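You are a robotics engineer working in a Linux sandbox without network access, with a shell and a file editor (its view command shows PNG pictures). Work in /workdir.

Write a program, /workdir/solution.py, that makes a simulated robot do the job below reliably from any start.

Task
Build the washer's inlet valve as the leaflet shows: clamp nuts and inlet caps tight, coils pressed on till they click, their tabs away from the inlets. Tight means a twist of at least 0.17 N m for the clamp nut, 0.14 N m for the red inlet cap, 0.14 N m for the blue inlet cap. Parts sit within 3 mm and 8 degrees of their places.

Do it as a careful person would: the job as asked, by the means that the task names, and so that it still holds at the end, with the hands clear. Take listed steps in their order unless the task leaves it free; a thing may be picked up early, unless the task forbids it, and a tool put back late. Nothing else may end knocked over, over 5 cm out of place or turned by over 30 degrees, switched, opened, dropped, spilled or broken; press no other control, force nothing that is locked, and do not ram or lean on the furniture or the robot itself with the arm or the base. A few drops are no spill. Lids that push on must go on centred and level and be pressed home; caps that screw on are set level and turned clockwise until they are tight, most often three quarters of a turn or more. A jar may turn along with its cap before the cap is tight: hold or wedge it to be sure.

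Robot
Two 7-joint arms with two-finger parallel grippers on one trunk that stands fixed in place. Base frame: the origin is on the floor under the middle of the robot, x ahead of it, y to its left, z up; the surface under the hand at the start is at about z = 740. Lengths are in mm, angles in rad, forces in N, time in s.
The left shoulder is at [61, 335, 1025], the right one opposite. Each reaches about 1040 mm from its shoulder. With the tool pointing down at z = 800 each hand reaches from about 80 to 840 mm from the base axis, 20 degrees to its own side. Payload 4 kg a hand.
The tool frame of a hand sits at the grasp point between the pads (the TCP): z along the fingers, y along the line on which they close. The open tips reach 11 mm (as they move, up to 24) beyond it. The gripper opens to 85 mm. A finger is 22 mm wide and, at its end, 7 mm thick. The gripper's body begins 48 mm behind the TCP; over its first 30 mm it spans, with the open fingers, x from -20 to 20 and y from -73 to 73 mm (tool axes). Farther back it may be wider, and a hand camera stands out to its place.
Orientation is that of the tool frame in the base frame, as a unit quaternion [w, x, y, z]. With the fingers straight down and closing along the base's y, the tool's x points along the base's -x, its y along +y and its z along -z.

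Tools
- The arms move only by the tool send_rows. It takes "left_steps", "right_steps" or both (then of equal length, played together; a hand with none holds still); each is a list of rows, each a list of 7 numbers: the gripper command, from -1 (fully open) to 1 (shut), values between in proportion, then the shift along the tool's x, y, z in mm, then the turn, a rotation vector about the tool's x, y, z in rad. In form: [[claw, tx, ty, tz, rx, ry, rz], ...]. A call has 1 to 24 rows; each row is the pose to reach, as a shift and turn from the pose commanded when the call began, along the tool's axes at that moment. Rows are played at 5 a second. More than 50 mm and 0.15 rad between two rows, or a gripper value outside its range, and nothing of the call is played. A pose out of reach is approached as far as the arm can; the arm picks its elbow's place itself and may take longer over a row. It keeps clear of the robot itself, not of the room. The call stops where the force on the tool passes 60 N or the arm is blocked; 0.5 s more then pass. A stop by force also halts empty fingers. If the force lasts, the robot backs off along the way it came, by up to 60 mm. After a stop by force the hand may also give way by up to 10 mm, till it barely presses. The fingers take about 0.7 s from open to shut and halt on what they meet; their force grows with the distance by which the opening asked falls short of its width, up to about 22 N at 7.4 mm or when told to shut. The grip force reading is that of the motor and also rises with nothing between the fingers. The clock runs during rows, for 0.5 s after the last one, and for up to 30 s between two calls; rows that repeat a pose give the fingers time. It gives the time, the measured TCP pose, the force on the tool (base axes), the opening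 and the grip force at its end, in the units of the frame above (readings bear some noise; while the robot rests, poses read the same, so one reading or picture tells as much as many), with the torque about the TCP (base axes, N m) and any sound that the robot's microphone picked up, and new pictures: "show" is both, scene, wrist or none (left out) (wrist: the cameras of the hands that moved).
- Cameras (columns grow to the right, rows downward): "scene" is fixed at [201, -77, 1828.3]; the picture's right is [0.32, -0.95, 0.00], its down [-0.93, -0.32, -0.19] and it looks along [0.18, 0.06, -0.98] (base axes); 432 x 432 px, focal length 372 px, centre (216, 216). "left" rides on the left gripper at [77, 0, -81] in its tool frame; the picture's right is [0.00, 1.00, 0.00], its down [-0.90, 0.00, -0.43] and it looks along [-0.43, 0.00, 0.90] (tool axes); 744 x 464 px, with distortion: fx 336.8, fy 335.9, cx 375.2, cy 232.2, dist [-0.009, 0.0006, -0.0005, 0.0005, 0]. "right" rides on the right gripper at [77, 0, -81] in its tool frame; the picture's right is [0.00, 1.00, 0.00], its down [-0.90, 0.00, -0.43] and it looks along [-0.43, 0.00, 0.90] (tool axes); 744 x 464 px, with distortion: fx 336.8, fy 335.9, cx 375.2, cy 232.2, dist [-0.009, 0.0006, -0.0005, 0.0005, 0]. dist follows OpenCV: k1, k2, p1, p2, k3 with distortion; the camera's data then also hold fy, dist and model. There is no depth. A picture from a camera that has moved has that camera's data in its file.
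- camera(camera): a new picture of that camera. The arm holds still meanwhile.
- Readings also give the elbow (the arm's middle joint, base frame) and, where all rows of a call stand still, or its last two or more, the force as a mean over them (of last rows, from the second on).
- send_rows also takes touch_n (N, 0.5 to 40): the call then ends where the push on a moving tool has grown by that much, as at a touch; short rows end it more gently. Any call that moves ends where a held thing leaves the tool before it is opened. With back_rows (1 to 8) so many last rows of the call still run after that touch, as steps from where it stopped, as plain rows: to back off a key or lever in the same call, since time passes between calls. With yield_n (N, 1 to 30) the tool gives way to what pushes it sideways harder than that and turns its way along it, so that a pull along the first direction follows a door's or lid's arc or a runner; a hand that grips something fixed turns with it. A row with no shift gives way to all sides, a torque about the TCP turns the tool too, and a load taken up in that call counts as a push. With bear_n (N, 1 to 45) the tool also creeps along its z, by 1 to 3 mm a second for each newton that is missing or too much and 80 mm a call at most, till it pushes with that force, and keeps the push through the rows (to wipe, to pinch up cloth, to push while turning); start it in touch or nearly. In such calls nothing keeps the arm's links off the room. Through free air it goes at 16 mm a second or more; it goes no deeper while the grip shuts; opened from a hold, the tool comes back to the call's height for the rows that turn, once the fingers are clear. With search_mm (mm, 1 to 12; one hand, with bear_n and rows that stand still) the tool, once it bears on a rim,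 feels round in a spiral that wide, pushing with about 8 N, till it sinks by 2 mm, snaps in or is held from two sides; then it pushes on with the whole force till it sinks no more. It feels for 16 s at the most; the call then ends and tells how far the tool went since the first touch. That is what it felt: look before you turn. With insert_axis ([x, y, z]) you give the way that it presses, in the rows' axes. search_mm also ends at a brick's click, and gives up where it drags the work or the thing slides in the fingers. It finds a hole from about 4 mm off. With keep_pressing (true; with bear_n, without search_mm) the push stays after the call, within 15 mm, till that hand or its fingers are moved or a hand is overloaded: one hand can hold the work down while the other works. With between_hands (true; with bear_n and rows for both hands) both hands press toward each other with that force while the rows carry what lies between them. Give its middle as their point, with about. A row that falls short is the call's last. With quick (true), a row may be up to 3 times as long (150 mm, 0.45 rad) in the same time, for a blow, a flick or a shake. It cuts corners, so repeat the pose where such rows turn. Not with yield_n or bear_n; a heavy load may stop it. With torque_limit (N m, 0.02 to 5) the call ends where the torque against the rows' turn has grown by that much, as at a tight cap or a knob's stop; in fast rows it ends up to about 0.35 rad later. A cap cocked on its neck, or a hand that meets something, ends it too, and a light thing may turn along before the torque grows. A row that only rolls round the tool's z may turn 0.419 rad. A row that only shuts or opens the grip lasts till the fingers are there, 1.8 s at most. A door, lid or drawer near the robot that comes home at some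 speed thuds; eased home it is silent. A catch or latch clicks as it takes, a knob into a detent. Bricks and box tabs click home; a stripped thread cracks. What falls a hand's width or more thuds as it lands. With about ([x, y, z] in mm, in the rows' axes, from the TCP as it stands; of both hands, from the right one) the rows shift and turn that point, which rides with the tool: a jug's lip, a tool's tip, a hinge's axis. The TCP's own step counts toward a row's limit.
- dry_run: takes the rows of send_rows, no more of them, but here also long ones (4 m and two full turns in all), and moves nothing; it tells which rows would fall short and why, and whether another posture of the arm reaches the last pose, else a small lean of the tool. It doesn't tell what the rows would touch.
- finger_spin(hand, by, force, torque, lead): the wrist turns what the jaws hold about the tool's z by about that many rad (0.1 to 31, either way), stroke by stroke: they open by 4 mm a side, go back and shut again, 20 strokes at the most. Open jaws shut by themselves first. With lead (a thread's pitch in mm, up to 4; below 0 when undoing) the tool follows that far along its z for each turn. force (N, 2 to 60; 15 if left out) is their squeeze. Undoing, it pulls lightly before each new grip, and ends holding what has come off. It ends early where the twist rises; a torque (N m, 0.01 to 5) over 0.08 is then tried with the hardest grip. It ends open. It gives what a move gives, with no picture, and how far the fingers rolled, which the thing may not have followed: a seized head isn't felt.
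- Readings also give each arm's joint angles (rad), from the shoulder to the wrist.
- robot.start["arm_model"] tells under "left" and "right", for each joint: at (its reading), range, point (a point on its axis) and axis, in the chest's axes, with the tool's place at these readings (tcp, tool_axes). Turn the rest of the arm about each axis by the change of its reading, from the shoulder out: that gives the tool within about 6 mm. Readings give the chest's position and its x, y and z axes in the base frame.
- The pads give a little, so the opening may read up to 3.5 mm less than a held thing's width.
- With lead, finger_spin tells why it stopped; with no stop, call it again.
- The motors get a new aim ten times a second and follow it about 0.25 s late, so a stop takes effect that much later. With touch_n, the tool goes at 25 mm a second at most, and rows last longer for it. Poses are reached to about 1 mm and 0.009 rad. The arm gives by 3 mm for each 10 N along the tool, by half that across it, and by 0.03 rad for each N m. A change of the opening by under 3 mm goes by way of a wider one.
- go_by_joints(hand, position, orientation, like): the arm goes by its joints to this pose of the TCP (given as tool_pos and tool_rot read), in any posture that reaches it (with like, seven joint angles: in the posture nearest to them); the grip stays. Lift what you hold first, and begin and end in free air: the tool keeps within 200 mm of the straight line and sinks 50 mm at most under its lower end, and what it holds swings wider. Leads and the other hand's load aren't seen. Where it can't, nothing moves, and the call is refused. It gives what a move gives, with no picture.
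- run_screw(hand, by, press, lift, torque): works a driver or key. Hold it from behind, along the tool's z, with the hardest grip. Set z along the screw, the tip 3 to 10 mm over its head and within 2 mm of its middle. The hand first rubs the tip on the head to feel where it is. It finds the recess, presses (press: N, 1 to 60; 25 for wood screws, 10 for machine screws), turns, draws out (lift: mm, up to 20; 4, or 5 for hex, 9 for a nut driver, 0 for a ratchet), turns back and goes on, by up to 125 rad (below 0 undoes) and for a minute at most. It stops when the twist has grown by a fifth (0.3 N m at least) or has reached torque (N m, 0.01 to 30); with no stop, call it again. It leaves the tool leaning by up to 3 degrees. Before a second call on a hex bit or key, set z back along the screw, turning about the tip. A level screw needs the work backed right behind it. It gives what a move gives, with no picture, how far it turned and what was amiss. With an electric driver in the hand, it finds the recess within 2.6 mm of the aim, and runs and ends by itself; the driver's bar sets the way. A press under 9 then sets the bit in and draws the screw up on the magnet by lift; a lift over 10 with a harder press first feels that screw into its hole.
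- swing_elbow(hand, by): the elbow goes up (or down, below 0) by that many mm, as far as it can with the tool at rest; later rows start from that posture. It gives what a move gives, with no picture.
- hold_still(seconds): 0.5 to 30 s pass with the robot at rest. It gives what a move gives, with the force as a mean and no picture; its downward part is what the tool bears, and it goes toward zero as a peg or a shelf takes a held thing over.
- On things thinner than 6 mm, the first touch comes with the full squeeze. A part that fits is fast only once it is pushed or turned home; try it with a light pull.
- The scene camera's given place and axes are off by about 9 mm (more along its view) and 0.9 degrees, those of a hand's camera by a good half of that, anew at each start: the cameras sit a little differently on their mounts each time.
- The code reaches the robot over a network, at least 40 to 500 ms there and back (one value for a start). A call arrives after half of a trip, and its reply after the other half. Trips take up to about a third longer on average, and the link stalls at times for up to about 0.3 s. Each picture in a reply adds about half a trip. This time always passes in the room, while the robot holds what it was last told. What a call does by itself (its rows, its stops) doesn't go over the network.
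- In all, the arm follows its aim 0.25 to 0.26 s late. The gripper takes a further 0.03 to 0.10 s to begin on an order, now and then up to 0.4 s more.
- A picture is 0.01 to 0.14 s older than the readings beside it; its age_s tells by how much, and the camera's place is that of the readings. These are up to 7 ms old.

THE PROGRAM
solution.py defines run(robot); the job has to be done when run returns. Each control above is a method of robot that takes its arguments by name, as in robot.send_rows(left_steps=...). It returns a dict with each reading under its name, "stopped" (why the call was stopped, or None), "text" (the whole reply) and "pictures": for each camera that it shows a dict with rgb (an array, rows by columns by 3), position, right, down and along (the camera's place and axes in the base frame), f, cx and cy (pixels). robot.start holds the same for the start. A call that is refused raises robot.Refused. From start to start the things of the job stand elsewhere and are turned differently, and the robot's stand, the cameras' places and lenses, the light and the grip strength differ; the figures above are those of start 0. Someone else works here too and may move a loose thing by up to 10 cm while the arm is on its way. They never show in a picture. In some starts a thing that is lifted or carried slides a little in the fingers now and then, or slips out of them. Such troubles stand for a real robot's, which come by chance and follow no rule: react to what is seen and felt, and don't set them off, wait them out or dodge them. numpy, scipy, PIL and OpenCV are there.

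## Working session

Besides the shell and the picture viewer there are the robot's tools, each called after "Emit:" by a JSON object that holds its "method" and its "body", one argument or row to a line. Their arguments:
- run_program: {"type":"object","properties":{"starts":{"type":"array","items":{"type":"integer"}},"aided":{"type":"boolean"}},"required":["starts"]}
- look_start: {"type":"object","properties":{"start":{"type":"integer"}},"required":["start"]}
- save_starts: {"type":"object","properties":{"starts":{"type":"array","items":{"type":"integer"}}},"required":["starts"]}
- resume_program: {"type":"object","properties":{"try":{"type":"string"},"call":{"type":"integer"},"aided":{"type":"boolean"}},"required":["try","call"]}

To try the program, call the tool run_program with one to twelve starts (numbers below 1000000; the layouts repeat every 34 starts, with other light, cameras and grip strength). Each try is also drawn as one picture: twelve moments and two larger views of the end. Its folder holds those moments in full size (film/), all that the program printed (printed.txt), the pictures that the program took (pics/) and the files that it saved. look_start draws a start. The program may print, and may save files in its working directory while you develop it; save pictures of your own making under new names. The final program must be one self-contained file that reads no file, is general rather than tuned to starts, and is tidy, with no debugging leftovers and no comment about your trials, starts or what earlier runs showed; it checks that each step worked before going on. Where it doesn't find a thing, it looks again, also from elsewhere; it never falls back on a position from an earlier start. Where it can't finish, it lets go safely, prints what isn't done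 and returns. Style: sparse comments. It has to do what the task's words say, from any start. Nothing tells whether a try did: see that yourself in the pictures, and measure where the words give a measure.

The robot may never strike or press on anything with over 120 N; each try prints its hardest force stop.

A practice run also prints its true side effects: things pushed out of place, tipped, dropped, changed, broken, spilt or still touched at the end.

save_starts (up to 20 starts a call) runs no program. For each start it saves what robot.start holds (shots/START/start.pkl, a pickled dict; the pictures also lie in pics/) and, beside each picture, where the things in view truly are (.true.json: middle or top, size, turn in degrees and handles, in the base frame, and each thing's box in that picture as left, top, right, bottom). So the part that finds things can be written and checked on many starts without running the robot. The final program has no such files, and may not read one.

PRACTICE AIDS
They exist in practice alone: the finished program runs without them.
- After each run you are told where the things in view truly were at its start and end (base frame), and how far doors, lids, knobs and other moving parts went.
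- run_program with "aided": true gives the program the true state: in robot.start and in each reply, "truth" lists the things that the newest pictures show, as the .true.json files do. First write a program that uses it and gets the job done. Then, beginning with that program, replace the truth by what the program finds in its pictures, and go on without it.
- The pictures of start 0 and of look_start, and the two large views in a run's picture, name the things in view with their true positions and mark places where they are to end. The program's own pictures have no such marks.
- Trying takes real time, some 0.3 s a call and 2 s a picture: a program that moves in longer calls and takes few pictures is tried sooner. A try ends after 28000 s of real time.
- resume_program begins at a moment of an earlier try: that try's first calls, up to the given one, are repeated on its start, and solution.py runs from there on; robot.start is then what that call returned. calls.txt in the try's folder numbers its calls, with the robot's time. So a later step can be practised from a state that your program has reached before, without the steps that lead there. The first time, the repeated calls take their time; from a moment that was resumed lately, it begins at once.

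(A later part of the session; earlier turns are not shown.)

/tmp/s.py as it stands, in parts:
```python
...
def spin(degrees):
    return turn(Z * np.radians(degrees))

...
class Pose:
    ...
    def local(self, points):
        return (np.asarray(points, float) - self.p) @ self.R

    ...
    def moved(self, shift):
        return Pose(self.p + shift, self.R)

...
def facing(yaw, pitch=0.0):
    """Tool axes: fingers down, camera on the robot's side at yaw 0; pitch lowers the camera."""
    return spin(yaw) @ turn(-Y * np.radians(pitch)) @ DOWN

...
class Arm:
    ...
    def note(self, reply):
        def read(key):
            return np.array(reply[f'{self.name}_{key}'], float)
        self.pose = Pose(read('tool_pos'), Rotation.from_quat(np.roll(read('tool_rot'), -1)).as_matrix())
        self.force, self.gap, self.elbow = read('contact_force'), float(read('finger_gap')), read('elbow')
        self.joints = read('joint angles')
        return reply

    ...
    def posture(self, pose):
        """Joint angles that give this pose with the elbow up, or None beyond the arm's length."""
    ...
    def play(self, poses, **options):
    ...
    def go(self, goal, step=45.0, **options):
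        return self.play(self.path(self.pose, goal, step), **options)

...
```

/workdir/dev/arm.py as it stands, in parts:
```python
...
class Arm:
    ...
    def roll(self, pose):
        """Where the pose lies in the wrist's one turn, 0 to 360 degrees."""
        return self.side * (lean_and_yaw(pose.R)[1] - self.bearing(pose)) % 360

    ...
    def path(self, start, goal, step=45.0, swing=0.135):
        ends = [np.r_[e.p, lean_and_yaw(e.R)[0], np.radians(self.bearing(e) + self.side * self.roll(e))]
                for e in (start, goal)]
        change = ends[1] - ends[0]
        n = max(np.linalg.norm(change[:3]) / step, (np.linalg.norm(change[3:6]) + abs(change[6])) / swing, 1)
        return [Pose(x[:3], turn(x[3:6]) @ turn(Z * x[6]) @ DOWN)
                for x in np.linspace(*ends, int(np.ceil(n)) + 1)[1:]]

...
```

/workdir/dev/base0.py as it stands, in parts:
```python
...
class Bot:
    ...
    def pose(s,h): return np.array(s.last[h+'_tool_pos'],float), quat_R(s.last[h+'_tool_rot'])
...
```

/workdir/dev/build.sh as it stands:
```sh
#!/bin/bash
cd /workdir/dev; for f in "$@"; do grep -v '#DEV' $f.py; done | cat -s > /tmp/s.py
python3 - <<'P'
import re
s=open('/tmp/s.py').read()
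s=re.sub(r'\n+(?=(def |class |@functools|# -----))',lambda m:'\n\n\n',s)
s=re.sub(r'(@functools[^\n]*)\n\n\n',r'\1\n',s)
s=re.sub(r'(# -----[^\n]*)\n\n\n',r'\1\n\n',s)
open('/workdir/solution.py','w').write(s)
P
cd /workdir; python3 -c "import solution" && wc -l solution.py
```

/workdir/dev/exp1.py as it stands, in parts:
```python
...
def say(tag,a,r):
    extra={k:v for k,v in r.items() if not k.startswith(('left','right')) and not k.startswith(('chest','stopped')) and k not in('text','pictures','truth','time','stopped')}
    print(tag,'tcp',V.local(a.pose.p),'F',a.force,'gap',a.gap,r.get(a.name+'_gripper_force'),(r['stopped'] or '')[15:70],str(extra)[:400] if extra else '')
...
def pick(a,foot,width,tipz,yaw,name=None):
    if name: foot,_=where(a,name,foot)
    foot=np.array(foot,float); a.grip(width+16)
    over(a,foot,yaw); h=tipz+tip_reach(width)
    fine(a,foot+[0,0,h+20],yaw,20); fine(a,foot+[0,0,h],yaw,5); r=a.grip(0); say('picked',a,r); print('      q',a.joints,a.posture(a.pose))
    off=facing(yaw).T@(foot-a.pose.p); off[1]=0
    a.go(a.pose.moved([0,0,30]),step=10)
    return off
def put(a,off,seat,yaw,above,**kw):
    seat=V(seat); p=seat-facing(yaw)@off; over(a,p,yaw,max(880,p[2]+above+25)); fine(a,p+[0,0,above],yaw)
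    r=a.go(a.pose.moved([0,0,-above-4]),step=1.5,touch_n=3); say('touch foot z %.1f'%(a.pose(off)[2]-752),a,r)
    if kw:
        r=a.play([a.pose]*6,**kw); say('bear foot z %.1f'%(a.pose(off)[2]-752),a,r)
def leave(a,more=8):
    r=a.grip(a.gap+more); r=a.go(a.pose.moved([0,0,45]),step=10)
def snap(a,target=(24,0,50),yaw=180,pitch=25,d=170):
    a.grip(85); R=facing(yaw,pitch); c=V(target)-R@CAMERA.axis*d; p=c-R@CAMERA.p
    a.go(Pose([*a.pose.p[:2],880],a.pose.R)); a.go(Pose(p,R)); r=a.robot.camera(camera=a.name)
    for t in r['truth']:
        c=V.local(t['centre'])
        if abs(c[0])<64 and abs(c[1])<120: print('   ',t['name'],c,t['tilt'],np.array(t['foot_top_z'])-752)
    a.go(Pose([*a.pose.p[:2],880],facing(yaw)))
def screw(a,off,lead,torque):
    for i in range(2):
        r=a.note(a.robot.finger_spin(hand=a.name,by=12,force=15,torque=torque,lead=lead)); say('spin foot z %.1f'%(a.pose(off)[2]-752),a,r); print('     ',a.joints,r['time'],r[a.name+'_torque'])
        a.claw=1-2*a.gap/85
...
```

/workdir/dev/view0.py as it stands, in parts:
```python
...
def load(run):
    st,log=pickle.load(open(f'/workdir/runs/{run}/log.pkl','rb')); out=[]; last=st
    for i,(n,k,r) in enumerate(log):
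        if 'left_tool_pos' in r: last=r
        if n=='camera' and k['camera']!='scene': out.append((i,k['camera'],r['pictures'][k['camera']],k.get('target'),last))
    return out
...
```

```bash
cd /workdir; grep -v '^    [a-z]' runs/010_start11/printed.txt | cut -c1-420 | head -52; ls runs/010_start11/pics | grep png | tr '\n' ' '; cat > tmp/a.py <<'E'
import cv2,numpy as np,glob,sys
f=sorted(glob.glob('runs/010_start11/pics/*right.png'))
T=[cv2.imread(x)[::-1,::-1] for x in (f[3],f[7],f[8],f[-1])]
cv2.imwrite('tmp/a.png',np.vstack([np.hstack(T[i:i+2]) for i in (0,2)]))
E
python3 tmp/a.py
```

```text
picked tcp [-212.8 -366.    21.6] F [-0.1  0.4 -0.7] gap 24.6 20.3  
      q [ 0.   0.5 -0.1  2.4  0.2  0.2  1.3] [ 0.1  0.5  0.   2.4 -0.   0.2  1.5]
touch foot z 64.6 tcp [24.1 95.  98.2] F [-0.2  0.6  0.3] gap 24.6 20.9 9 (right hand): the force on the tool changed by as muc 
bear foot z 64.6 tcp [24.1 95.  98.2] F [-1.4 -0.5  5.7] gap 24.6 20.6  
spin foot z 63.3 tcp [24.  94.8 96.9] F [-0.1  0.7 -0.2] gap 37.4 0.0  {'fingers rolled': 12.008, 'strokes': 6}
      [ 0.8  1.2  0.   0.5 -0.   1.5 -0.2] 427.9 [0.03, 0.04, -0.01]
spin foot z 61.4 tcp [24.1 95.4 95. ] F [-0.4  0.4 -0.3] gap 37.4 0.1  {'fingers rolled': 12.008, 'strokes': 5}
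      [ 0.9  1.2  0.4  0.6 -0.3  1.5 -2.7] 476.3 [-0.05, -0.01, -0.01]
picked tcp [24.  95.4 94.9] F [ 2.8  0.4 -0.3] gap 24.4 21.2  
      q [ 0.8  1.1 -0.1  0.6  0.1  1.4  0.8] [0.8 1.2 0.  0.5 0.  1.4 0.8]
touch foot z 60.3 tcp [ 24.5 -95.   94.2] F [ 0.3 -0.2  0.7] gap 0.0 11.9 12 (right hand): the force on the tool changed by as mu 
bear foot z 60.6 tcp [ 24.1 -97.4  94.5] F [-0.3  2.9  5.3] gap 0.0 11.0  {'the right tool went since the first touch': [-0.4, -2.5, 0.0]}
spin foot z 60.6 tcp [ 22.8 -98.1  94.5] F [-0.1  0.  -0.4] gap 0.0 11.8 ut, and hold nothing {'fingers rolled': 0.0, 'strokes': 0}
      [ 0.6  0.8  0.2  1.3 -0.2  1.1 -0.4] 526.3 [-0.04, 0.02, 0.0]
spin foot z 60.6 tcp [ 22.9 -98.   94.5] F [0.  1.1 0.3] gap 0.0 11.6 ut, and hold nothing {'fingers rolled': 0.0, 'strokes': 0}
      [ 0.6  0.8  0.2  1.3 -0.2  1.1 -0.4] 528.3 [-0.01, 0.03, 0.0]
[ 518. -149.  752.] 96.0
picked tcp [ -18.6 -208.3   32.9] F [-0.7 -0.3  2. ] gap 41.9 20.6  
      q [ 0.3  0.8 -0.2  1.7  0.2  0.7  1.2] [ 0.4  0.8  0.   1.7 -0.   0.7  1.3]
touch foot z 88.1 tcp [ 25.4  48.1 121. ] F [0.  0.1 0. ] gap 41.9 21.4 6 (right hand): the force on the tool changed by as muc 
bear foot z 63.3 tcp [23.3 52.  96.2] F [ 0.3 -0.2  1.2] gap 41.9 20.7 6 (right hand): it sank and bears again, or is held fro {'the right tool went since the first touch': [-2.0, 3.8, -24.7]}
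press 8 foot z 63.0 tcp [23.5 51.9 95.9] F [-1.8 -1.8  7.3] gap 41.9 21.0  
press 15 foot z 62.7 tcp [23.7 51.9 95.6] F [-6.7 -5.2 14.3] gap 41.9 20.4  
press 25 foot z 62.3 tcp [23.8 51.8 95.2] F [-8.  -9.3 24.3] gap 41.9 20.2  
press 35 foot z 62.2 tcp [24.2 51.8 95. ] F [-11.  -14.1  33.5] gap 41.9 20.2  
[ 415. -332.  740.] -122.0
picked tcp [-121.1 -392.3   20.3] F [-0.1  0.1  0.1] gap 42.1 20.8  
      q [ 0.1  0.6  0.2  2.2 -0.2  0.4 -1.9] [ 0.   0.6  0.   2.2  0.   0.4 -2.2]
touch foot z 88.0 tcp [ 25.1   0.2 120.3] F [-0.3 -0.1  0.3] gap 42.1 20.4 6 (right hand): the force on the tool changed by as muc 
bear foot z 69.3 tcp [ 23.1   4.4 101.6] F [-0.4  0.4  1.2] gap 42.1 20.6 6 (right hand): it sank and bears again, or is held fro {'the right tool went since the first touch': [-2.0, 4.1, -18.6], 'heard': 'snap'}
press 8 foot z 69.1 tcp [ 23.2   4.3 101.4] F [-1.9 -1.8  6.9] gap 42.1 21.1  
press 15 foot z 68.8 tcp [ 23.2   4.2 101.1] F [-4.8 -4.4 14.7] gap 42.1 20.7  
press 25 foot z 68.5 tcp [ 23.4   4.  100.8] F [ -9.9 -10.7  24.3] gap 42.1 20.5  
press 35 foot z 68.1 tcp [ 23.5   4.  100.4] F [-13.4 -13.9  35.2] gap 42.1 20.9  
[ 545. -256.  752.] -108.0
picked tcp [   9.5 -316.2   32.3] F [ 0.7 -0.8 -0.9] gap 42.0 20.5  
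      q [ 0.3  0.8  0.2  1.7 -0.2  0.7 -1.9] [ 0.2  0.8  0.   1.7 -0.   0.7 -2.1]
touch foot z 88.2 tcp [ 23.8 -47.2 120.5] F [ 0.  -0.3 -0.1] gap 42.0 20.5 5 (right hand): the force on the tool changed by as muc 
bear foot z 69.3 tcp [ 22.8 -43.5 101.6] F [0.4 0.9 0.6] gap 42.0 20.7 6 (right hand): it sank and bears again, or is held fro {'the right tool went since the first touch': [-1.3, 3.4, -18.8], 'heard': 'snap'}
press 8 foot z 69.0 tcp [ 22.9 -43.6 101.3] F [-2.3 -2.8  8.2] gap 42.0 20.7  
press 15 foot z 68.8 tcp [ 22.9 -43.7 101.1] F [-4.4 -4.7 14.3] gap 42.0 20.7  
press 25 foot z 68.6 tcp [ 23.  -44.  100.9] F [-8.7 -6.8 24.9] gap 42.0 20.6  
press 35 foot z 68.3 tcp [ 23.2 -44.1 100.5] F [-13.9 -12.3  33.9] gap 42.0 21.1  
picked tcp [ -89.6 -219.9   39.1] F [0.6 0.1 0.8] gap 7.0 20.4  
      q [ 0.1  0.7 -0.5  1.9  0.5  0.7  0.7] [0.4 0.6 0.  1.9 0.  0.6 1.1]
touch foot z 43.9 tcp [-34.2  40.8  83. ] F [-0.6  0.5  0.9] gap 7.0 21.2 7 (right hand): the force on the tool changed by as muc 
bear foot z 43.6 tcp [-34.3  40.6  82.7] F [-2.9 -1.2  5.6] gap 7.0 21.0  
picked tcp [  -2.5 -265.6   39.8] F [ 0.8  0.2 -1. ] gap 6.9 21.0  
      q [ 0.   0.8 -0.4  1.7  0.4  0.8  1. ] [0.3 0.7 0.  1.7 0.  0.7 1.3]
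touch foot z 33.7 tcp [-33.4 -39.6  73.5] F [ 0.2 -0.1  0.3] gap 6.9 21.5 13 (right hand): the force on the tool changed by as mu 
bear foot z 32.8 tcp [-33.6 -40.6  72.6] F [1.9 1.7 5.4] gap 6.9 20.5  {'the right tool went since the first touch': [-0.3, -0.8, -0.9]}
Traceback (most recent call last):
273_right.png 300_right.png 325_right.png 330_right.png 356_right.png 384_right.png 411_right.png 416_right.png 438_right.png 460_right.png 465_right.png 
```

View /workdir/tmp/a.png

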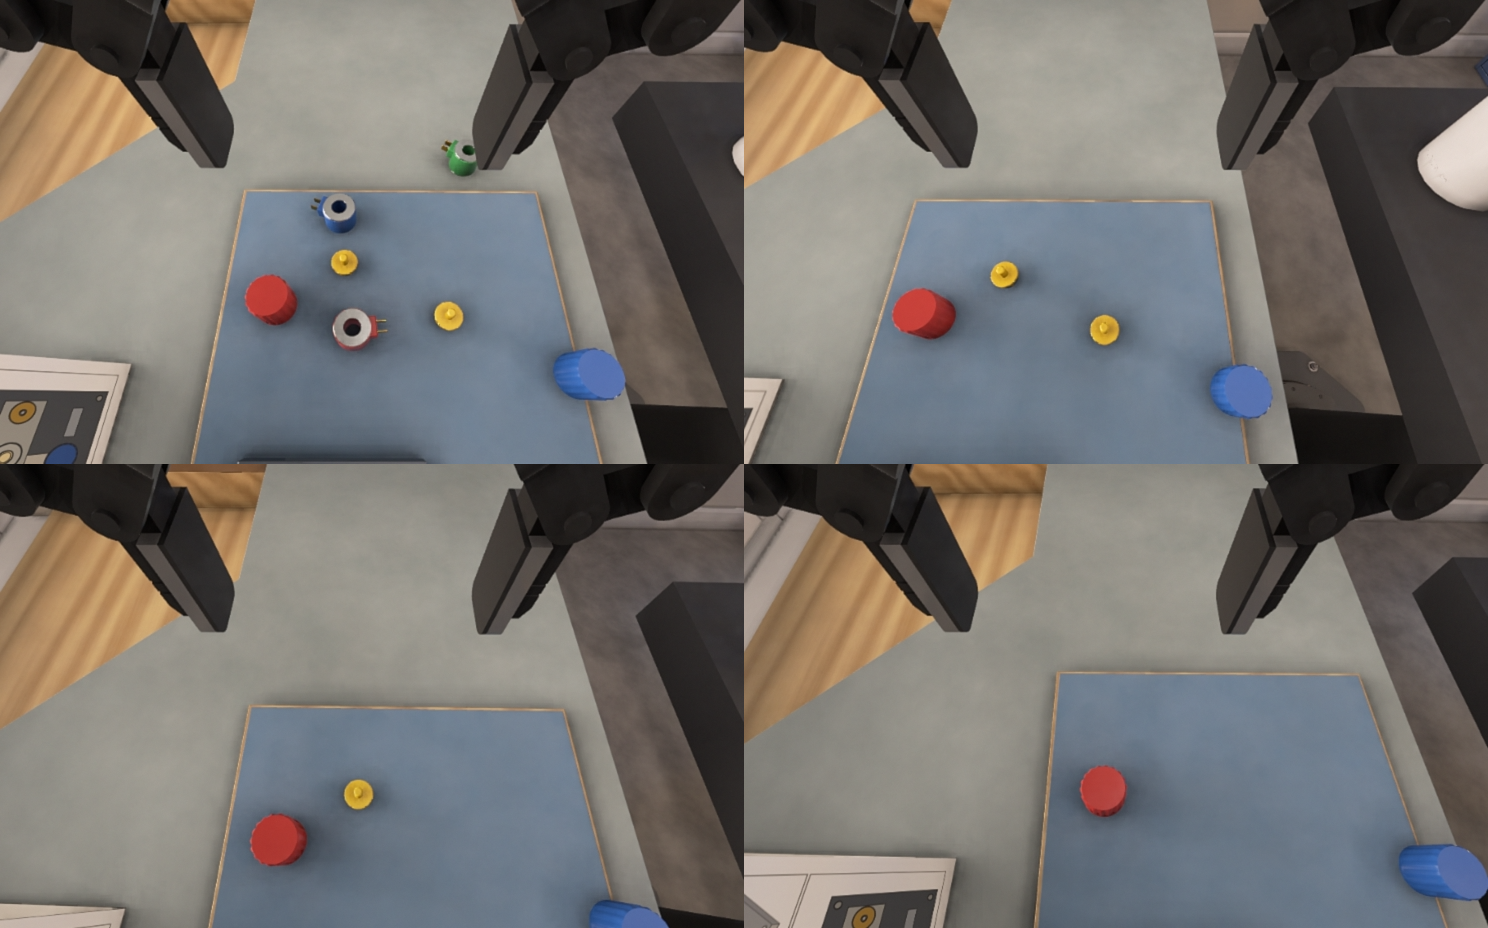

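```bash
cd /workdir/dev; python3 - <<'E'
s=open('exp1.py').read()
s=s[:s.index('def screw')]+'''def screw(a,off,lead,torque,by=25):
    for i in range(4):
        r=a.note(a.robot.finger_spin(hand=a.name,by=by,force=15,torque=torque,lead=lead)); say('spin foot z %.1f'%(a.pose(off)[2]-752),a,r); print('     ',a.joints,r['time'],r[a.name+'_torque'],r['stopped'])
        a.claw=1-2*a.gap/85
        if r['stopped']: break
    print(r['text'][-500:])
def run(robot):
    L,R=Arm(robot,'left'),Arm(robot,'right')
    L.go(Pose([400,380,1050],facing(90)))
    off=pick(R,(323,-306,740),25,9,-90); put(R,off,(24.1,95,62),-180,14,bear_n=6); screw(R,off,1.0,0.25); leave(R)
    off=pick(R,(633,-4,752),25,9,-90); put(R,off,(24.1,-95,62),-180,14,bear_n=6,search_mm=2); screw(R,off,1.0,0.35); leave(R)
    snap(R,yaw=-60)
    for yaw,foot,y in ((96,(518,-149,752),48),(-122,(415,-332,740),0),(-108,(545,-256,752),-48)):
        c=np.array(foot)-spin(yaw+90)@[6,0,0]; yaw=(yaw-90)%360-360; far=-180
        if yaw<-340: yaw=-174; far=0
        off=pick(R,c,29,8,yaw); put(R,off,(24.1,y,80),far,12,bear_n=5,**(dict(search_mm=2) if y else {}))
        for f in (5,8,15,25):
            r=R.play([R.pose]*(12 if f==5 else 5),bear_n=f); say('press %d foot z %.1f'%(f,R.pose(off)[2]-752),R,r)
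        r=R.go(R.pose.moved([0,0,10]),step=1,touch_n=30); say('pull foot z %.1f'%(R.pose(off)[2]-752),R,r)
        r=R.play([R.pose]*8,bear_n=20); say('press foot z %.1f'%(R.pose(off)[2]-752),R,r)
        leave(R,6)
    snap(R,yaw=-60)
    for foot,y in (((446,-160,752),40),((533,-206,752),-40)):
        off=pick(R,foot,7,15,-90); put(R,off,(-33.9,y,34),-180+180*0,16,bear_n=6,**(dict(search_mm=2))); r=R.play([R.pose]*8,bear_n=15); say('press foot z %.1f'%(R.pose(off)[2]-752),R,r); leave(R)
    for name,foot,y in (('red inlet',(591,-171,752),40),('blue inlet',(346,-116,752),-40)):
        off=pick(R,foot,34,18,-90); put(R,off,(-33.9,y,36),-180,26,bear_n=6); screw(R,off,2.0,0.22,6); leave(R,2)
    snap(R,yaw=-60)
'''
s=s.replace("abs(c[1])<120:","abs(c[1])<120 and 'plunger' not in t['name'] and 'diaph' not in t['name']:").replace("; print('      q',a.joints,a.posture(a.pose))","")
open('exp1.py','w').write(s)
E
./build.sh geom arm exp1
```

```text
344 solution.py
```

Emit:
{"method": "resume_program", "body": {
  "try": "009_start11",
  "call": 228,
  "aided": true
}}

```text
start 11: the program ran to its end; ended at 1392 s after 206 calls; force stops 0; side effects: none; picture: runs/011_start11/film.png
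truly, at the start (base frame, mm): rubber diaphragm middle [452.0, 461.0, 746.0], turned -120.0 degrees; steel plunger middle [598.0, 327.0, 764.0], turned -58.0 degrees; plunger guide middle [346.0, 392.0, 774.0], turned 19.0 degrees; rubber diaphragm middle [460.0, 264.0, 758.0], turned 79.0 degrees; steel plunger middle [401.0, 375.0, 764.0], turned 26.0 degrees; plunger guide middle [534.0, 395.0, 774.0], turned 90.0 degrees; rubber diaphragm middle [523.0, 220.0, 758.0], turned 123.0 degrees; steel plunger middle [442.0, -65.0, 764.0], turned -72.0 degrees; plunger guide middle [661.0, 90.0, 762.0], turned 1.0 degrees; retainer plate middle [390.0, 60.0, 758.0], turned -90.0 degrees; filter screen middle [446.0, -160.0, 764.0], turned -159.0 degrees; filter screen middle [533.0, -206.0, 764.0], turned -173.0 degrees; red solenoid coil middle [518.0, -149.0, 765.0], turned 96.0 degrees; green solenoid coil middle [415.0, -332.0, 753.0], turned -122.0 degrees; blue solenoid coil middle [545.0, -256.0, 765.0], turned -108.0 degrees; clamp nut middle [323.0, -306.0, 750.0], turned 97.0 degrees
truly, at the end (base frame, mm): plunger guide middle [561.0, 108.0, 818.0], turned 18.0 degrees; plunger guide middle [560.0, 60.0, 818.0], turned 90.0 degrees; plunger guide middle [560.0, 12.0, 818.0], turned 0.0 degrees; retainer plate middle [560.0, 61.0, 804.0], turned -90.0 degrees; red solenoid coil middle [566.0, 108.0, 824.0], turned -90.0 degrees; green solenoid coil middle [566.0, 60.0, 824.0], turned -91.0 degrees; blue solenoid coil middle [566.0, 12.0, 824.0], turned -90.0 degrees; clamp nut middle [560.0, 155.0, 820.0], turned -22.0 degrees; red inlet cap middle [502.0, 100.0, 800.0], turned 23.0 degrees; clamp nut middle [560.0, -35.0, 820.0], turned -138.0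 degrees; blue inlet cap middle [502.0, 20.0, 800.0], turned -16.0 degrees; valve body middle [536.0, 60.0, 787.0], turned -90.0 degrees; valve job board middle [490.0, 60.0, 749.0], turned -90.0 degrees; valve leaflet middle [806.0, 87.0, 873.0], turned -91.0 degrees
que asked for
t_tool_rot: [0.003, 0.998, 0.068, -0.005]
right_contact_force: [-0.6, -0.8, 0.1]
right_mean force: [-0.03, 0.03, 0.0]
right_torque: [-0.02, -0.05, 0.05]
right_finger_gap: 51.2
right_gripper_force: 0.1
right_joint angles: [0.768, 0.935, -0.002, 1.093, 0.0, 1.126, -0.634]
right_elbow: [306.2, -96.0, 1275.1]
chest position: [0.0, -0.1, 1025.0]
chest axes: [[1.0, 0.0, 0.0], [0.0, 1.0, 0.0], [0.0, 0.0, 1.0]]
fingers rolled: 3.176
strokes: 4
stopped: the twist at the wrist rose to the torque asked for
picked tcp [-190.3 -175.9   41.2] F [ 0.   0.1 -0.1] gap 34.1 20.8  
touch foot z 36.6 tcp [-33.9 -39.6  77.8] F [-0.9  1.   0.6] gap 34.1 20.8 18 (right hand): the force on the tool changed by as mu 
bear foot z 36.6 tcp [-34.  -39.6  77.8] F [-2.6 -3.   6.1] gap 34.1 21.2  
spin foot z 34.3 tcp [-34.  -39.8  75.5] F [ 0.4  0.8 -0.4] gap 51.1 0.1  {'fingers rolled': 6.004, 'strokes': 4}
      [ 0.6  0.8 -0.1  1.4  0.   1.  -0.4] 1322.0 [0.0, 0.03, -0.03] None
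spin foot z 32.8 tcp [-33.3 -39.6  74. ] F [-0.2 -0.2  0.5] gap 51.1 0.1  {'fingers rolled': 6.004, 'strokes': 3}
      [ 1.   0.9  0.7  1.4 -0.6  1.1 -2.8] 1344.4 [-0.02, 0.0, -0.01] None
spin foot z 32.0 tcp [-33.7 -39.7  73.2] F [-0.5  0.4 -0.3] gap 51.1 0.1 e wrist rose to the torque asked for {'fingers rolled': 3.526, 'strokes': 4}
      [ 0.7  0.8  0.   1.3 -0.   1.  -0.7] 1381.2 [0.04, 0.0, -0.02] the twist at the wrist rose to the torque asked for
t_tool_rot: [0.003, 1.0, -0.004, -0.006]
right_contact_force: [-0.5, 0.4, -0.3]
right_mean force: [0.03, 0.08, -0.12]
right_torque: [0.04, 0.0, -0.02]
right_finger_gap: 51.1
right_gripper_force: 0.1
right_joint angles: [0.675, 0.82, 0.019, 1.346, -0.021, 0.988, -0.658]
right_elbow: [302.5, -141.6, 1311.8]
chest position: [0.0, -0.1, 1025.0]
chest axes: [[1.0, 0.0, 0.0], [0.0, 1.0, 0.0], [0.0, 0.0, 1.0]]
fingers rolled: 3.526
strokes: 4
stopped: the twist at the wrist rose to the torque asked for
    retainer plate [24.  1. 52.] 0 [46. 58.]
    filter screen [-34.  40.  46.] 0 [34. 59.]
    filter screen [-33. -40.  46.] 0 [34. 59.]
    red solenoid coil [30. 48. 72.] 0 [59. 86.]
    green solenoid coil [30.  0. 72.] 0 [59. 86.]
    blue solenoid coil [ 30. -48.  72.] 0 [58. 85.]
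    clamp nut [24. 95. 68.] 0 [58. 78.]
    red inlet cap [-34.  40.  48.] 0 [31. 64.]
    clamp nut [ 24. -95.  68.] 0 [58. 78.]
    blue inlet cap [-34. -40.  48.] 0 [31. 64.]
    valve body [ 0.  0. 35.] 0 [ 0. 70.]
    valve job board [-46.   0.  -3.] 0 [-12.   7.]
```

```bash
cd /workdir; cut -c1-330 runs/011_start11/printed.txt | grep -v '^left_\|^right_\|^chest' | head -100; cat > tmp/a.py <<'E'
import cv2,numpy as np,glob,sys
f=sorted(glob.glob('runs/011_start11/pics/*right.png'))
T=[cv2.imread(x)[::-1,::-1] for x in (f[-3],f[-2],f[-1],f[-1])]
cv2.imwrite('tmp/a.png',np.vstack([np.hstack(T[i:i+2]) for i in (0,2)]))
E
python3 tmp/a.py
```

```text
picked tcp [-212.8 -365.8   21.3] F [0.4 0.7 0.3] gap 24.7 20.5  
touch foot z 64.7 tcp [24.4 95.1 98. ] F [-0.5  1.   0.4] gap 24.7 20.5 10 (right hand): the force on the tool changed by as mu 
bear foot z 64.7 tcp [24.4 95.1 98. ] F [-1.4 -1.   5.4] gap 24.7 20.5  
spin foot z 62.3 tcp [24.6 95.2 95.6] F [ 0.3 -0.5  0. ] gap 37.4 0.0  {'fingers rolled': 14.661, 'strokes': 6}
      [ 0.8  1.2  0.4  0.5 -0.3  1.5 -2.8] 428.7 [0.01, 0.03, -0.02] None
spin foot z 59.9 tcp [24.8 96.  93.2] F [ 1.  -0.4 -0.1] gap 37.4 0.1  {'fingers rolled': 15.708, 'strokes': 6}
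      [ 0.8  1.2  0.3  0.5 -0.3  1.5 -2.8] 500.2 [0.0, 0.07, -0.02] None
spin foot z 58.4 tcp [24.7 94.4 91.7] F [0.  0.5 0.1] gap 37.4 0.1  {'fingers rolled': 11.641, 'strokes': 9}
      [ 0.7  1.2 -0.2  0.5  0.2  1.5  1.1] 589.1 [0.01, 0.04, -0.04] None
spin foot z 58.3 tcp [24.4 94.8 91.6] F [-0.3 -0.1  0.6] gap 37.4 0.0  {'fingers rolled': 8.36, 'strokes': 8}
      [ 0.8  1.2  0.1  0.5 -0.1  1.5 -1.4] 653.1 [-0.03, -0.03, -0.02] None
9.4, 1442.5]
fingers rolled: 8.36
strokes: 8
picked tcp [ 97.2 -64.3  33.3] F [-0.1  0.1 -0.4] gap 24.9 21.1  
touch foot z 64.5 tcp [ 23.8 -95.1  97.8] F [-0.5  0.2 -0.1] gap 24.9 20.7 11 (right hand): the force on the tool changed by as mu 
bear foot z 64.4 tcp [ 23.1 -95.1  97.7] F [ 0.2  0.7 -0.1] gap 24.5 20.8 6 (right hand): it sank and bears again, or is held fro {'the right tool went since the first touch': [-0.9, -0.3, -0.4]}
spin foot z 63.1 tcp [ 23.5 -94.8  96.4] F [ 0.4  0.9 -0.2] gap 37.5 0.0  {'fingers rolled': 15.359, 'strokes': 6}
      [ 0.9  0.9  0.7  1.3 -0.6  1.1 -2.9] 744.6 [0.01, 0.01, 0.0] None
spin foot z 60.0 tcp [ 23.9 -94.8  93.3] F [ 0.3  0.4 -1. ] gap 37.5 0.1  {'fingers rolled': 15.708, 'strokes': 6}
      [ 0.9  0.9  0.7  1.3 -0.6  1.1 -2.9] 815.5 [0.0, 0.02, 0.01] None
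spin foot z 59.4 tcp [ 23.2 -94.9  92.7] F [0.4 0.  0. ] gap 37.1 0.1  {'fingers rolled': 12.566, 'strokes': 7}
      [ 0.9  0.9  0.7  1.3 -0.6  1.1 -3. ] 885.0 [-0.03, 0.0, 0.02] None
spin foot z 59.8 tcp [ 23.7 -94.5  93.1] F [-0.5 -0.6  0.7] gap 37.9 0.1 rd, or the strokes slip, at about 0.31 N m {'fingers rolled': 5.044, 'strokes': 4}
      [ 0.8  0.9  0.5  1.3 -0.4  1.1 -2.2] 926.9 [0.0, 0.01, -0.05] it turns too hard, or the strokes slip, at about 0.31 N m
: [-0.002, -0.58, 0.815, -0.005]
fingers rolled: 5.044
strokes: 4
stopped: it turns too hard, or the strokes slip, at about 0.31 N m
    retainer plate [24.  1. 52.] 0 [46. 58.]
    clamp nut [24. 95. 68.] 0 [58. 78.]
    clamp nut [ 24. -95.  68.] 0 [58. 78.]
    valve body [ 0.  0. 35.] 0 [ 0. 70.]
    valve job board [-46.   0.  -3.] 0 [-12.   7.]
picked tcp [ -11.4 -208.2   32.4] F [-0.1 -0.2 -0.6] gap 30.0 21.1  
touch foot z 76.3 tcp [ 23.8  48.4 108.7] F [ 0.2 -0.1 -0.5] gap 30.0 20.6  
bear foot z 58.6 tcp [23.3 48.  91. ] F [-0.1  0.1  0.4] gap 30.0 21.1 6 (right hand): it sank and bears again, or is held fro {'the right tool went since the first touch': [-0.2, 0.0, -0.8], 'heard': 'snap'}
press 5 foot z 58.6 tcp [23.3 48.  91. ] F [-0.5 -1.2  3.3] gap 30.0 20.4  
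press 8 foot z 58.6 tcp [23.3 48.  91. ] F [-2.  -2.7  7.5] gap 30.0 21.4  
press 15 foot z 56.6 tcp [23.8 48.  89. ] F [-3.2 -3.7 12.1] gap 30.0 20.4  
press 25 foot z 49.6 tcp [25.2 48.2 82. ] F [-5.3 -5.5 23. ] gap 30.0 20.9  
pull foot z 49.6 tcp [25.3 48.2 82. ] F [-0.9 -3.4 10.6] gap 30.0 20.3  
press foot z 49.6 tcp [25.3 48.2 82. ] F [-3.2 -4.7 20.3] gap 30.0 20.6  
picked tcp [-125.4 -389.8   20. ] F [-0.9  0.7 -0.8] gap 29.9 21.0  
touch foot z 76.0 tcp [ 25.3  -0.1 108. ] F [-2.7  2.6  0.2] gap 29.9 20.7  
bear foot z 62.8 tcp [25.2 -0.3 94.8] F [-2.3  1.4 -0.2] gap 29.9 20.2  
press 5 foot z 58.8 tcp [24.8 -0.1 90.8] F [-3.1 -0.2  4.6] gap 29.9 20.7  {'heard': 'snap'}
press 8 foot z 58.8 tcp [24.8 -0.1 90.8] F [-4.2 -0.9  7. ] gap 29.9 20.6  
press 15 foot z 56.1 tcp [25.6 -0.1 88.1] F [-3.2 -0.3 10.7] gap 29.9 21.0  
press 25 foot z 49.9 tcp [27.2  0.1 81.9] F [-5.6 -3.5 23.7] gap 29.9 20.4  
pull foot z 49.9 tcp [27.2  0.1 81.9] F [-1.3 -0.4 10.1] gap 29.9 21.0  
press foot z 49.9 tcp [27.2  0.1 81.9] F [-3.8 -2.9 20. ] gap 29.9 20.8  
picked tcp [   3.3 -314.3   32.4] F [-1.   1.1  2. ] gap 30.1 21.3  
touch foot z 77.2 tcp [ 23.5 -47.9 109.6] F [ 0.4  1.2 -0.4] gap 30.1 20.7  
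bear foot z 58.8 tcp [ 24.7 -48.1  91.2] F [0.6 0.1 0.6] gap 30.1 20.8 6 (right hand): it sank and bears again, or is held fro {'the right tool went since the first touch': [0.5, 0.2, -0.8], 'heard': 'snap'}
press 5 foot z 58.8 tcp [ 24.7 -48.1  91.2] F [-0.7  0.2  2.7] gap 30.1 20.6  
press 8 foot z 58.8 tcp [ 24.7 -48.   91.2] F [-1.5 -0.7  7.7] gap 30.1 21.0  
press 15 foot z 56.9 tcp [ 25.1 -48.   89.3] F [-3.1 -2.9 12.6] gap 30.1 20.5  
press 25 foot z 49.6 tcp [ 26.5 -47.8  82. ] F [-4.9 -5.  22.8] gap 30.1 21.1  
pull foot z 49.6 tcp [ 26.5 -47.8  82. ] F [-0.7 -1.   8.5] gap 30.1 21.5  
press foot z 49.6 tcp [ 26.6 -47.8  82. ] F [-4.4 -4.2 19.3] gap 30.1 21.0  
    retainer plate [24.  1. 52.] 0 [46. 58.]
    red solenoid coil [30. 48. 72.] 0 [59. 86.]
    green solenoid coil [30.  0. 72.] 0 [59. 86.]
    blue solenoid coil [ 30. -48.  72.] 0 [58. 85.]
    clamp nut [24. 95. 68.] 0 [58. 78.]
    clamp nut [ 24. -95.  68.] 0 [58. 78.]
    valve body [ 0.  0. 35.] 0 [ 0. 70.]
    valve job board [-46.   0.  -3.] 0 [-12.   7.]
picked tcp [ -90.4 -219.9   39.5] F [ 0.2 -0.2  0.1] gap 6.7 20.9  
touch foot z 33.9 tcp [-33.   40.2  73.4] F [0.  0.1 0.9] gap 6.7 21.0 14 (right hand): the force on the tool changed by as mu 
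bear foot z 33.0 tcp [-32.7  39.5  72.5] F [-1.  -0.2  6.6] gap 6.7 20.7  {'the right tool went since the first touch': [0.2, -0.7, -0.8]}
press foot z 32.7 tcp [-32.7  39.5  72.2] F [-2.6 -2.2 15. ] gap 6.7 21.2  
picked tcp [  -3.7 -266.2   39.4] F [ 0.4 -0.7  0.5] gap 6.7 20.8  
touch foot z 33.8 tcp [-34.4 -39.8  73.2] F [-0.3  0.5 -0.1] gap 6.7 20.8 14 (right hand): the force on the tool changed by as mu 
bear foot z 33.8 tcp [-35.  -40.6  73.2] F [1.  0.1 0.3] gap 6.7 20.7 6 (right hand): it sank and bears again, or is held fro {'the right tool went since the first touch': [-1.0, -1.2, 0.0]}
press foot z 32.9 tcp [-34.4 -40.2  72.3] F [-2.7 -2.2 15.6] gap 6.7 20.2  
picked tcp [  54.7 -231.4   41.8] F [ 0.8  0.9 -0.8] gap 34.7 20.8  
touch foot z 36.5 tcp [-33.4  40.1  78.3] F [-0.6 -0.1  0.2] gap 34.7 21.0 19 (right hand): the force on the tool changed by as mu 
bear foot z 36.5 tcp [-33.4  40.1  78.3] F [-1.9 -1.8  5.7] gap 34.7 20.7  
spin foot z 35.5 tcp [-34.   40.2  77.3] F [-0.6  0.1  0.2] gap 51.9 0.1  {'fingers rolled': 6.004, 'strokes': 4}
      [ 0.8  0.9 -0.   1.1  0.   1.1 -0.5] 1203.0 [0.02, -0.03, -0.02] None
spin foot z 33.4 tcp [-33.8  40.2  75.2] F [-0.5  0.4 -0.5] gap 51.2 0.0  {'fingers rolled': 6.004, 'strokes': 4}
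      [ 0.7  0.9 -0.1  1.1  0.1  1.1 -0.3] 1235.6 [0.0, -0.03, -0.01] None
spin foot z 32.0 tcp [-33.5  40.4  73.8] F [-0.6 -0.8  0.1] gap 51.2 0.1 e wrist rose to the torque asked for {'fingers rolled': 3.176, 'strokes': 4}
      [ 0.8  0.9 -0.   1.1  0.   1.1 -0.6] 1262.5 [-0.02, -0.05, 0.05] the twist at the wrist rose to the torque asked for
t_tool_rot: [0.003, 0.998, 0.068, -0.005]
fingers rolled: 3.176
strokes: 4
stopped: the twist at the wrist rose to the torque asked for
picked tcp [-190.3 -175.9   41.2] F [ 0.   0.1 -0.1] gap 34.1 20.8  
touch foot z 36.6 tcp [-33.9 -39.6  77.8] F [-0.9  1.   0.6] gap 34.1 20.8 18 (right hand): the force on the tool changed by as mu 
bear foot z 36.6 tcp [-34.  -39.6  77.8] F [-2.6 -3.   6.1] gap 34.1 21.2  
spin foot z 34.3 tcp [-34.  -39.8  75.5] F [ 0.4  0.8 -0.4] gap 51.1 0.1  {'fingers rolled': 6.004, 'strokes': 4}
      [ 0.6  0.8 -0.1  1.4  0.   1.  -0.4] 1322.0 [0.0, 0.03, -0.03] None
spin foot z 32.8 tcp [-33.3 -39.6  74. ] F [-0.2 -0.2  0.5] gap 51.1 0.1  {'fingers rolled': 6.004, 'strokes': 3}
      [ 1.   0.9  0.7  1.4 -0.6  1.1 -2.8] 1344.4 [-0.02, 0.0, -0.01] None
spin foot z 32.0 tcp [-33.7 -39.7  73.2] F [-0.5  0.4 -0.3] gap 51.1 0.1 e wrist rose to the torque asked for {'fingers rolled': 3.526, 'strokes': 4}
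      [ 0.7  0.8  0.   1.3 -0.   1.  -0.7] 1381.2 [0.04, 0.0, -0.02] the twist at the wrist rose to the torque asked for
t_tool_rot: [0.003, 1.0, -0.004, -0.006]
```

```bash
cd /workdir; ls runs/011_start11/pics | tail -4; df -h . | tail -1; python3 - <<'E'
import pickle,numpy as np,sys
sys.path.insert(0,'dev')
from arm import *
np.set_printoptions(precision=4,suppress=True,linewidth=200)
Rs=[];Ps=[]
for i in range(34):
    st=pickle.load(open(f'shots/{i}/start.pkl','rb'))
    for h in ('left','right'):
        p=st['pictures'][h]; T=Pose(st[h+'_tool_pos'],Rotation.from_quat(np.roll(st[h+'_tool_rot'],-1)).as_matrix())
        Rs.append(T.R.T@np.array([p['right'],p['down'],p['along']]).T); Ps.append(T.local(p['position']))
print(np.mean(Rs,0),np.std(Rs,0),np.mean(Ps,0),np.std(Ps,0)); print({k:v for k,v in p.items() if k!='rgb'})
E
python3 - <<'E'
import cv2,numpy as np
T=[cv2.resize(cv2.imread(f'/workdir/shots/{i}/pics/000_{h}.png')[::-1,::-1],(372,232),interpolation=cv2.INTER_AREA) for i in (1,2,3,7,9,13,14,17,21,25,28,33) for h in ('left','right')]
cv2.imwrite('/workdir/tmp/a.png',np.vstack([np.hstack(T[i:i+4]) for i in range(0,24,4)]))
E
```

```text
403_right.json
403_right.png
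488_right.json
488_right.png
/dev/vda        252G  1.8G   80G   3% /
[[ 0.0001 -0.9025 -0.4307]
 [ 1.      0.0002 -0.    ]
 [ 0.0001 -0.4307  0.9025]] [[0.001  0.0004 0.0008]
 [0.     0.001  0.0009]
 [0.0009 0.0008 0.0004]] [ 76.9275  -0.1712 -81.4535] [0.9486 0.8587 0.7015]
{'position': array([ 375.2,  -86.9, 1147.6]), 'right': array([0.0012, 1.    , 0.0008]), 'down': array([ 0.9023, -0.0014,  0.4311]), 'along': array([ 0.4311,  0.0002, -0.9023]), 'f': 336.8, 'cx': 375.2, 'cy': 232.2, 'fy': 335.9, 'dist': array([-0.009 ,  0.0006, -0.0005,  0.0005,  0.    ]), 'model': 'radial', 'age_s': 0.068}
```

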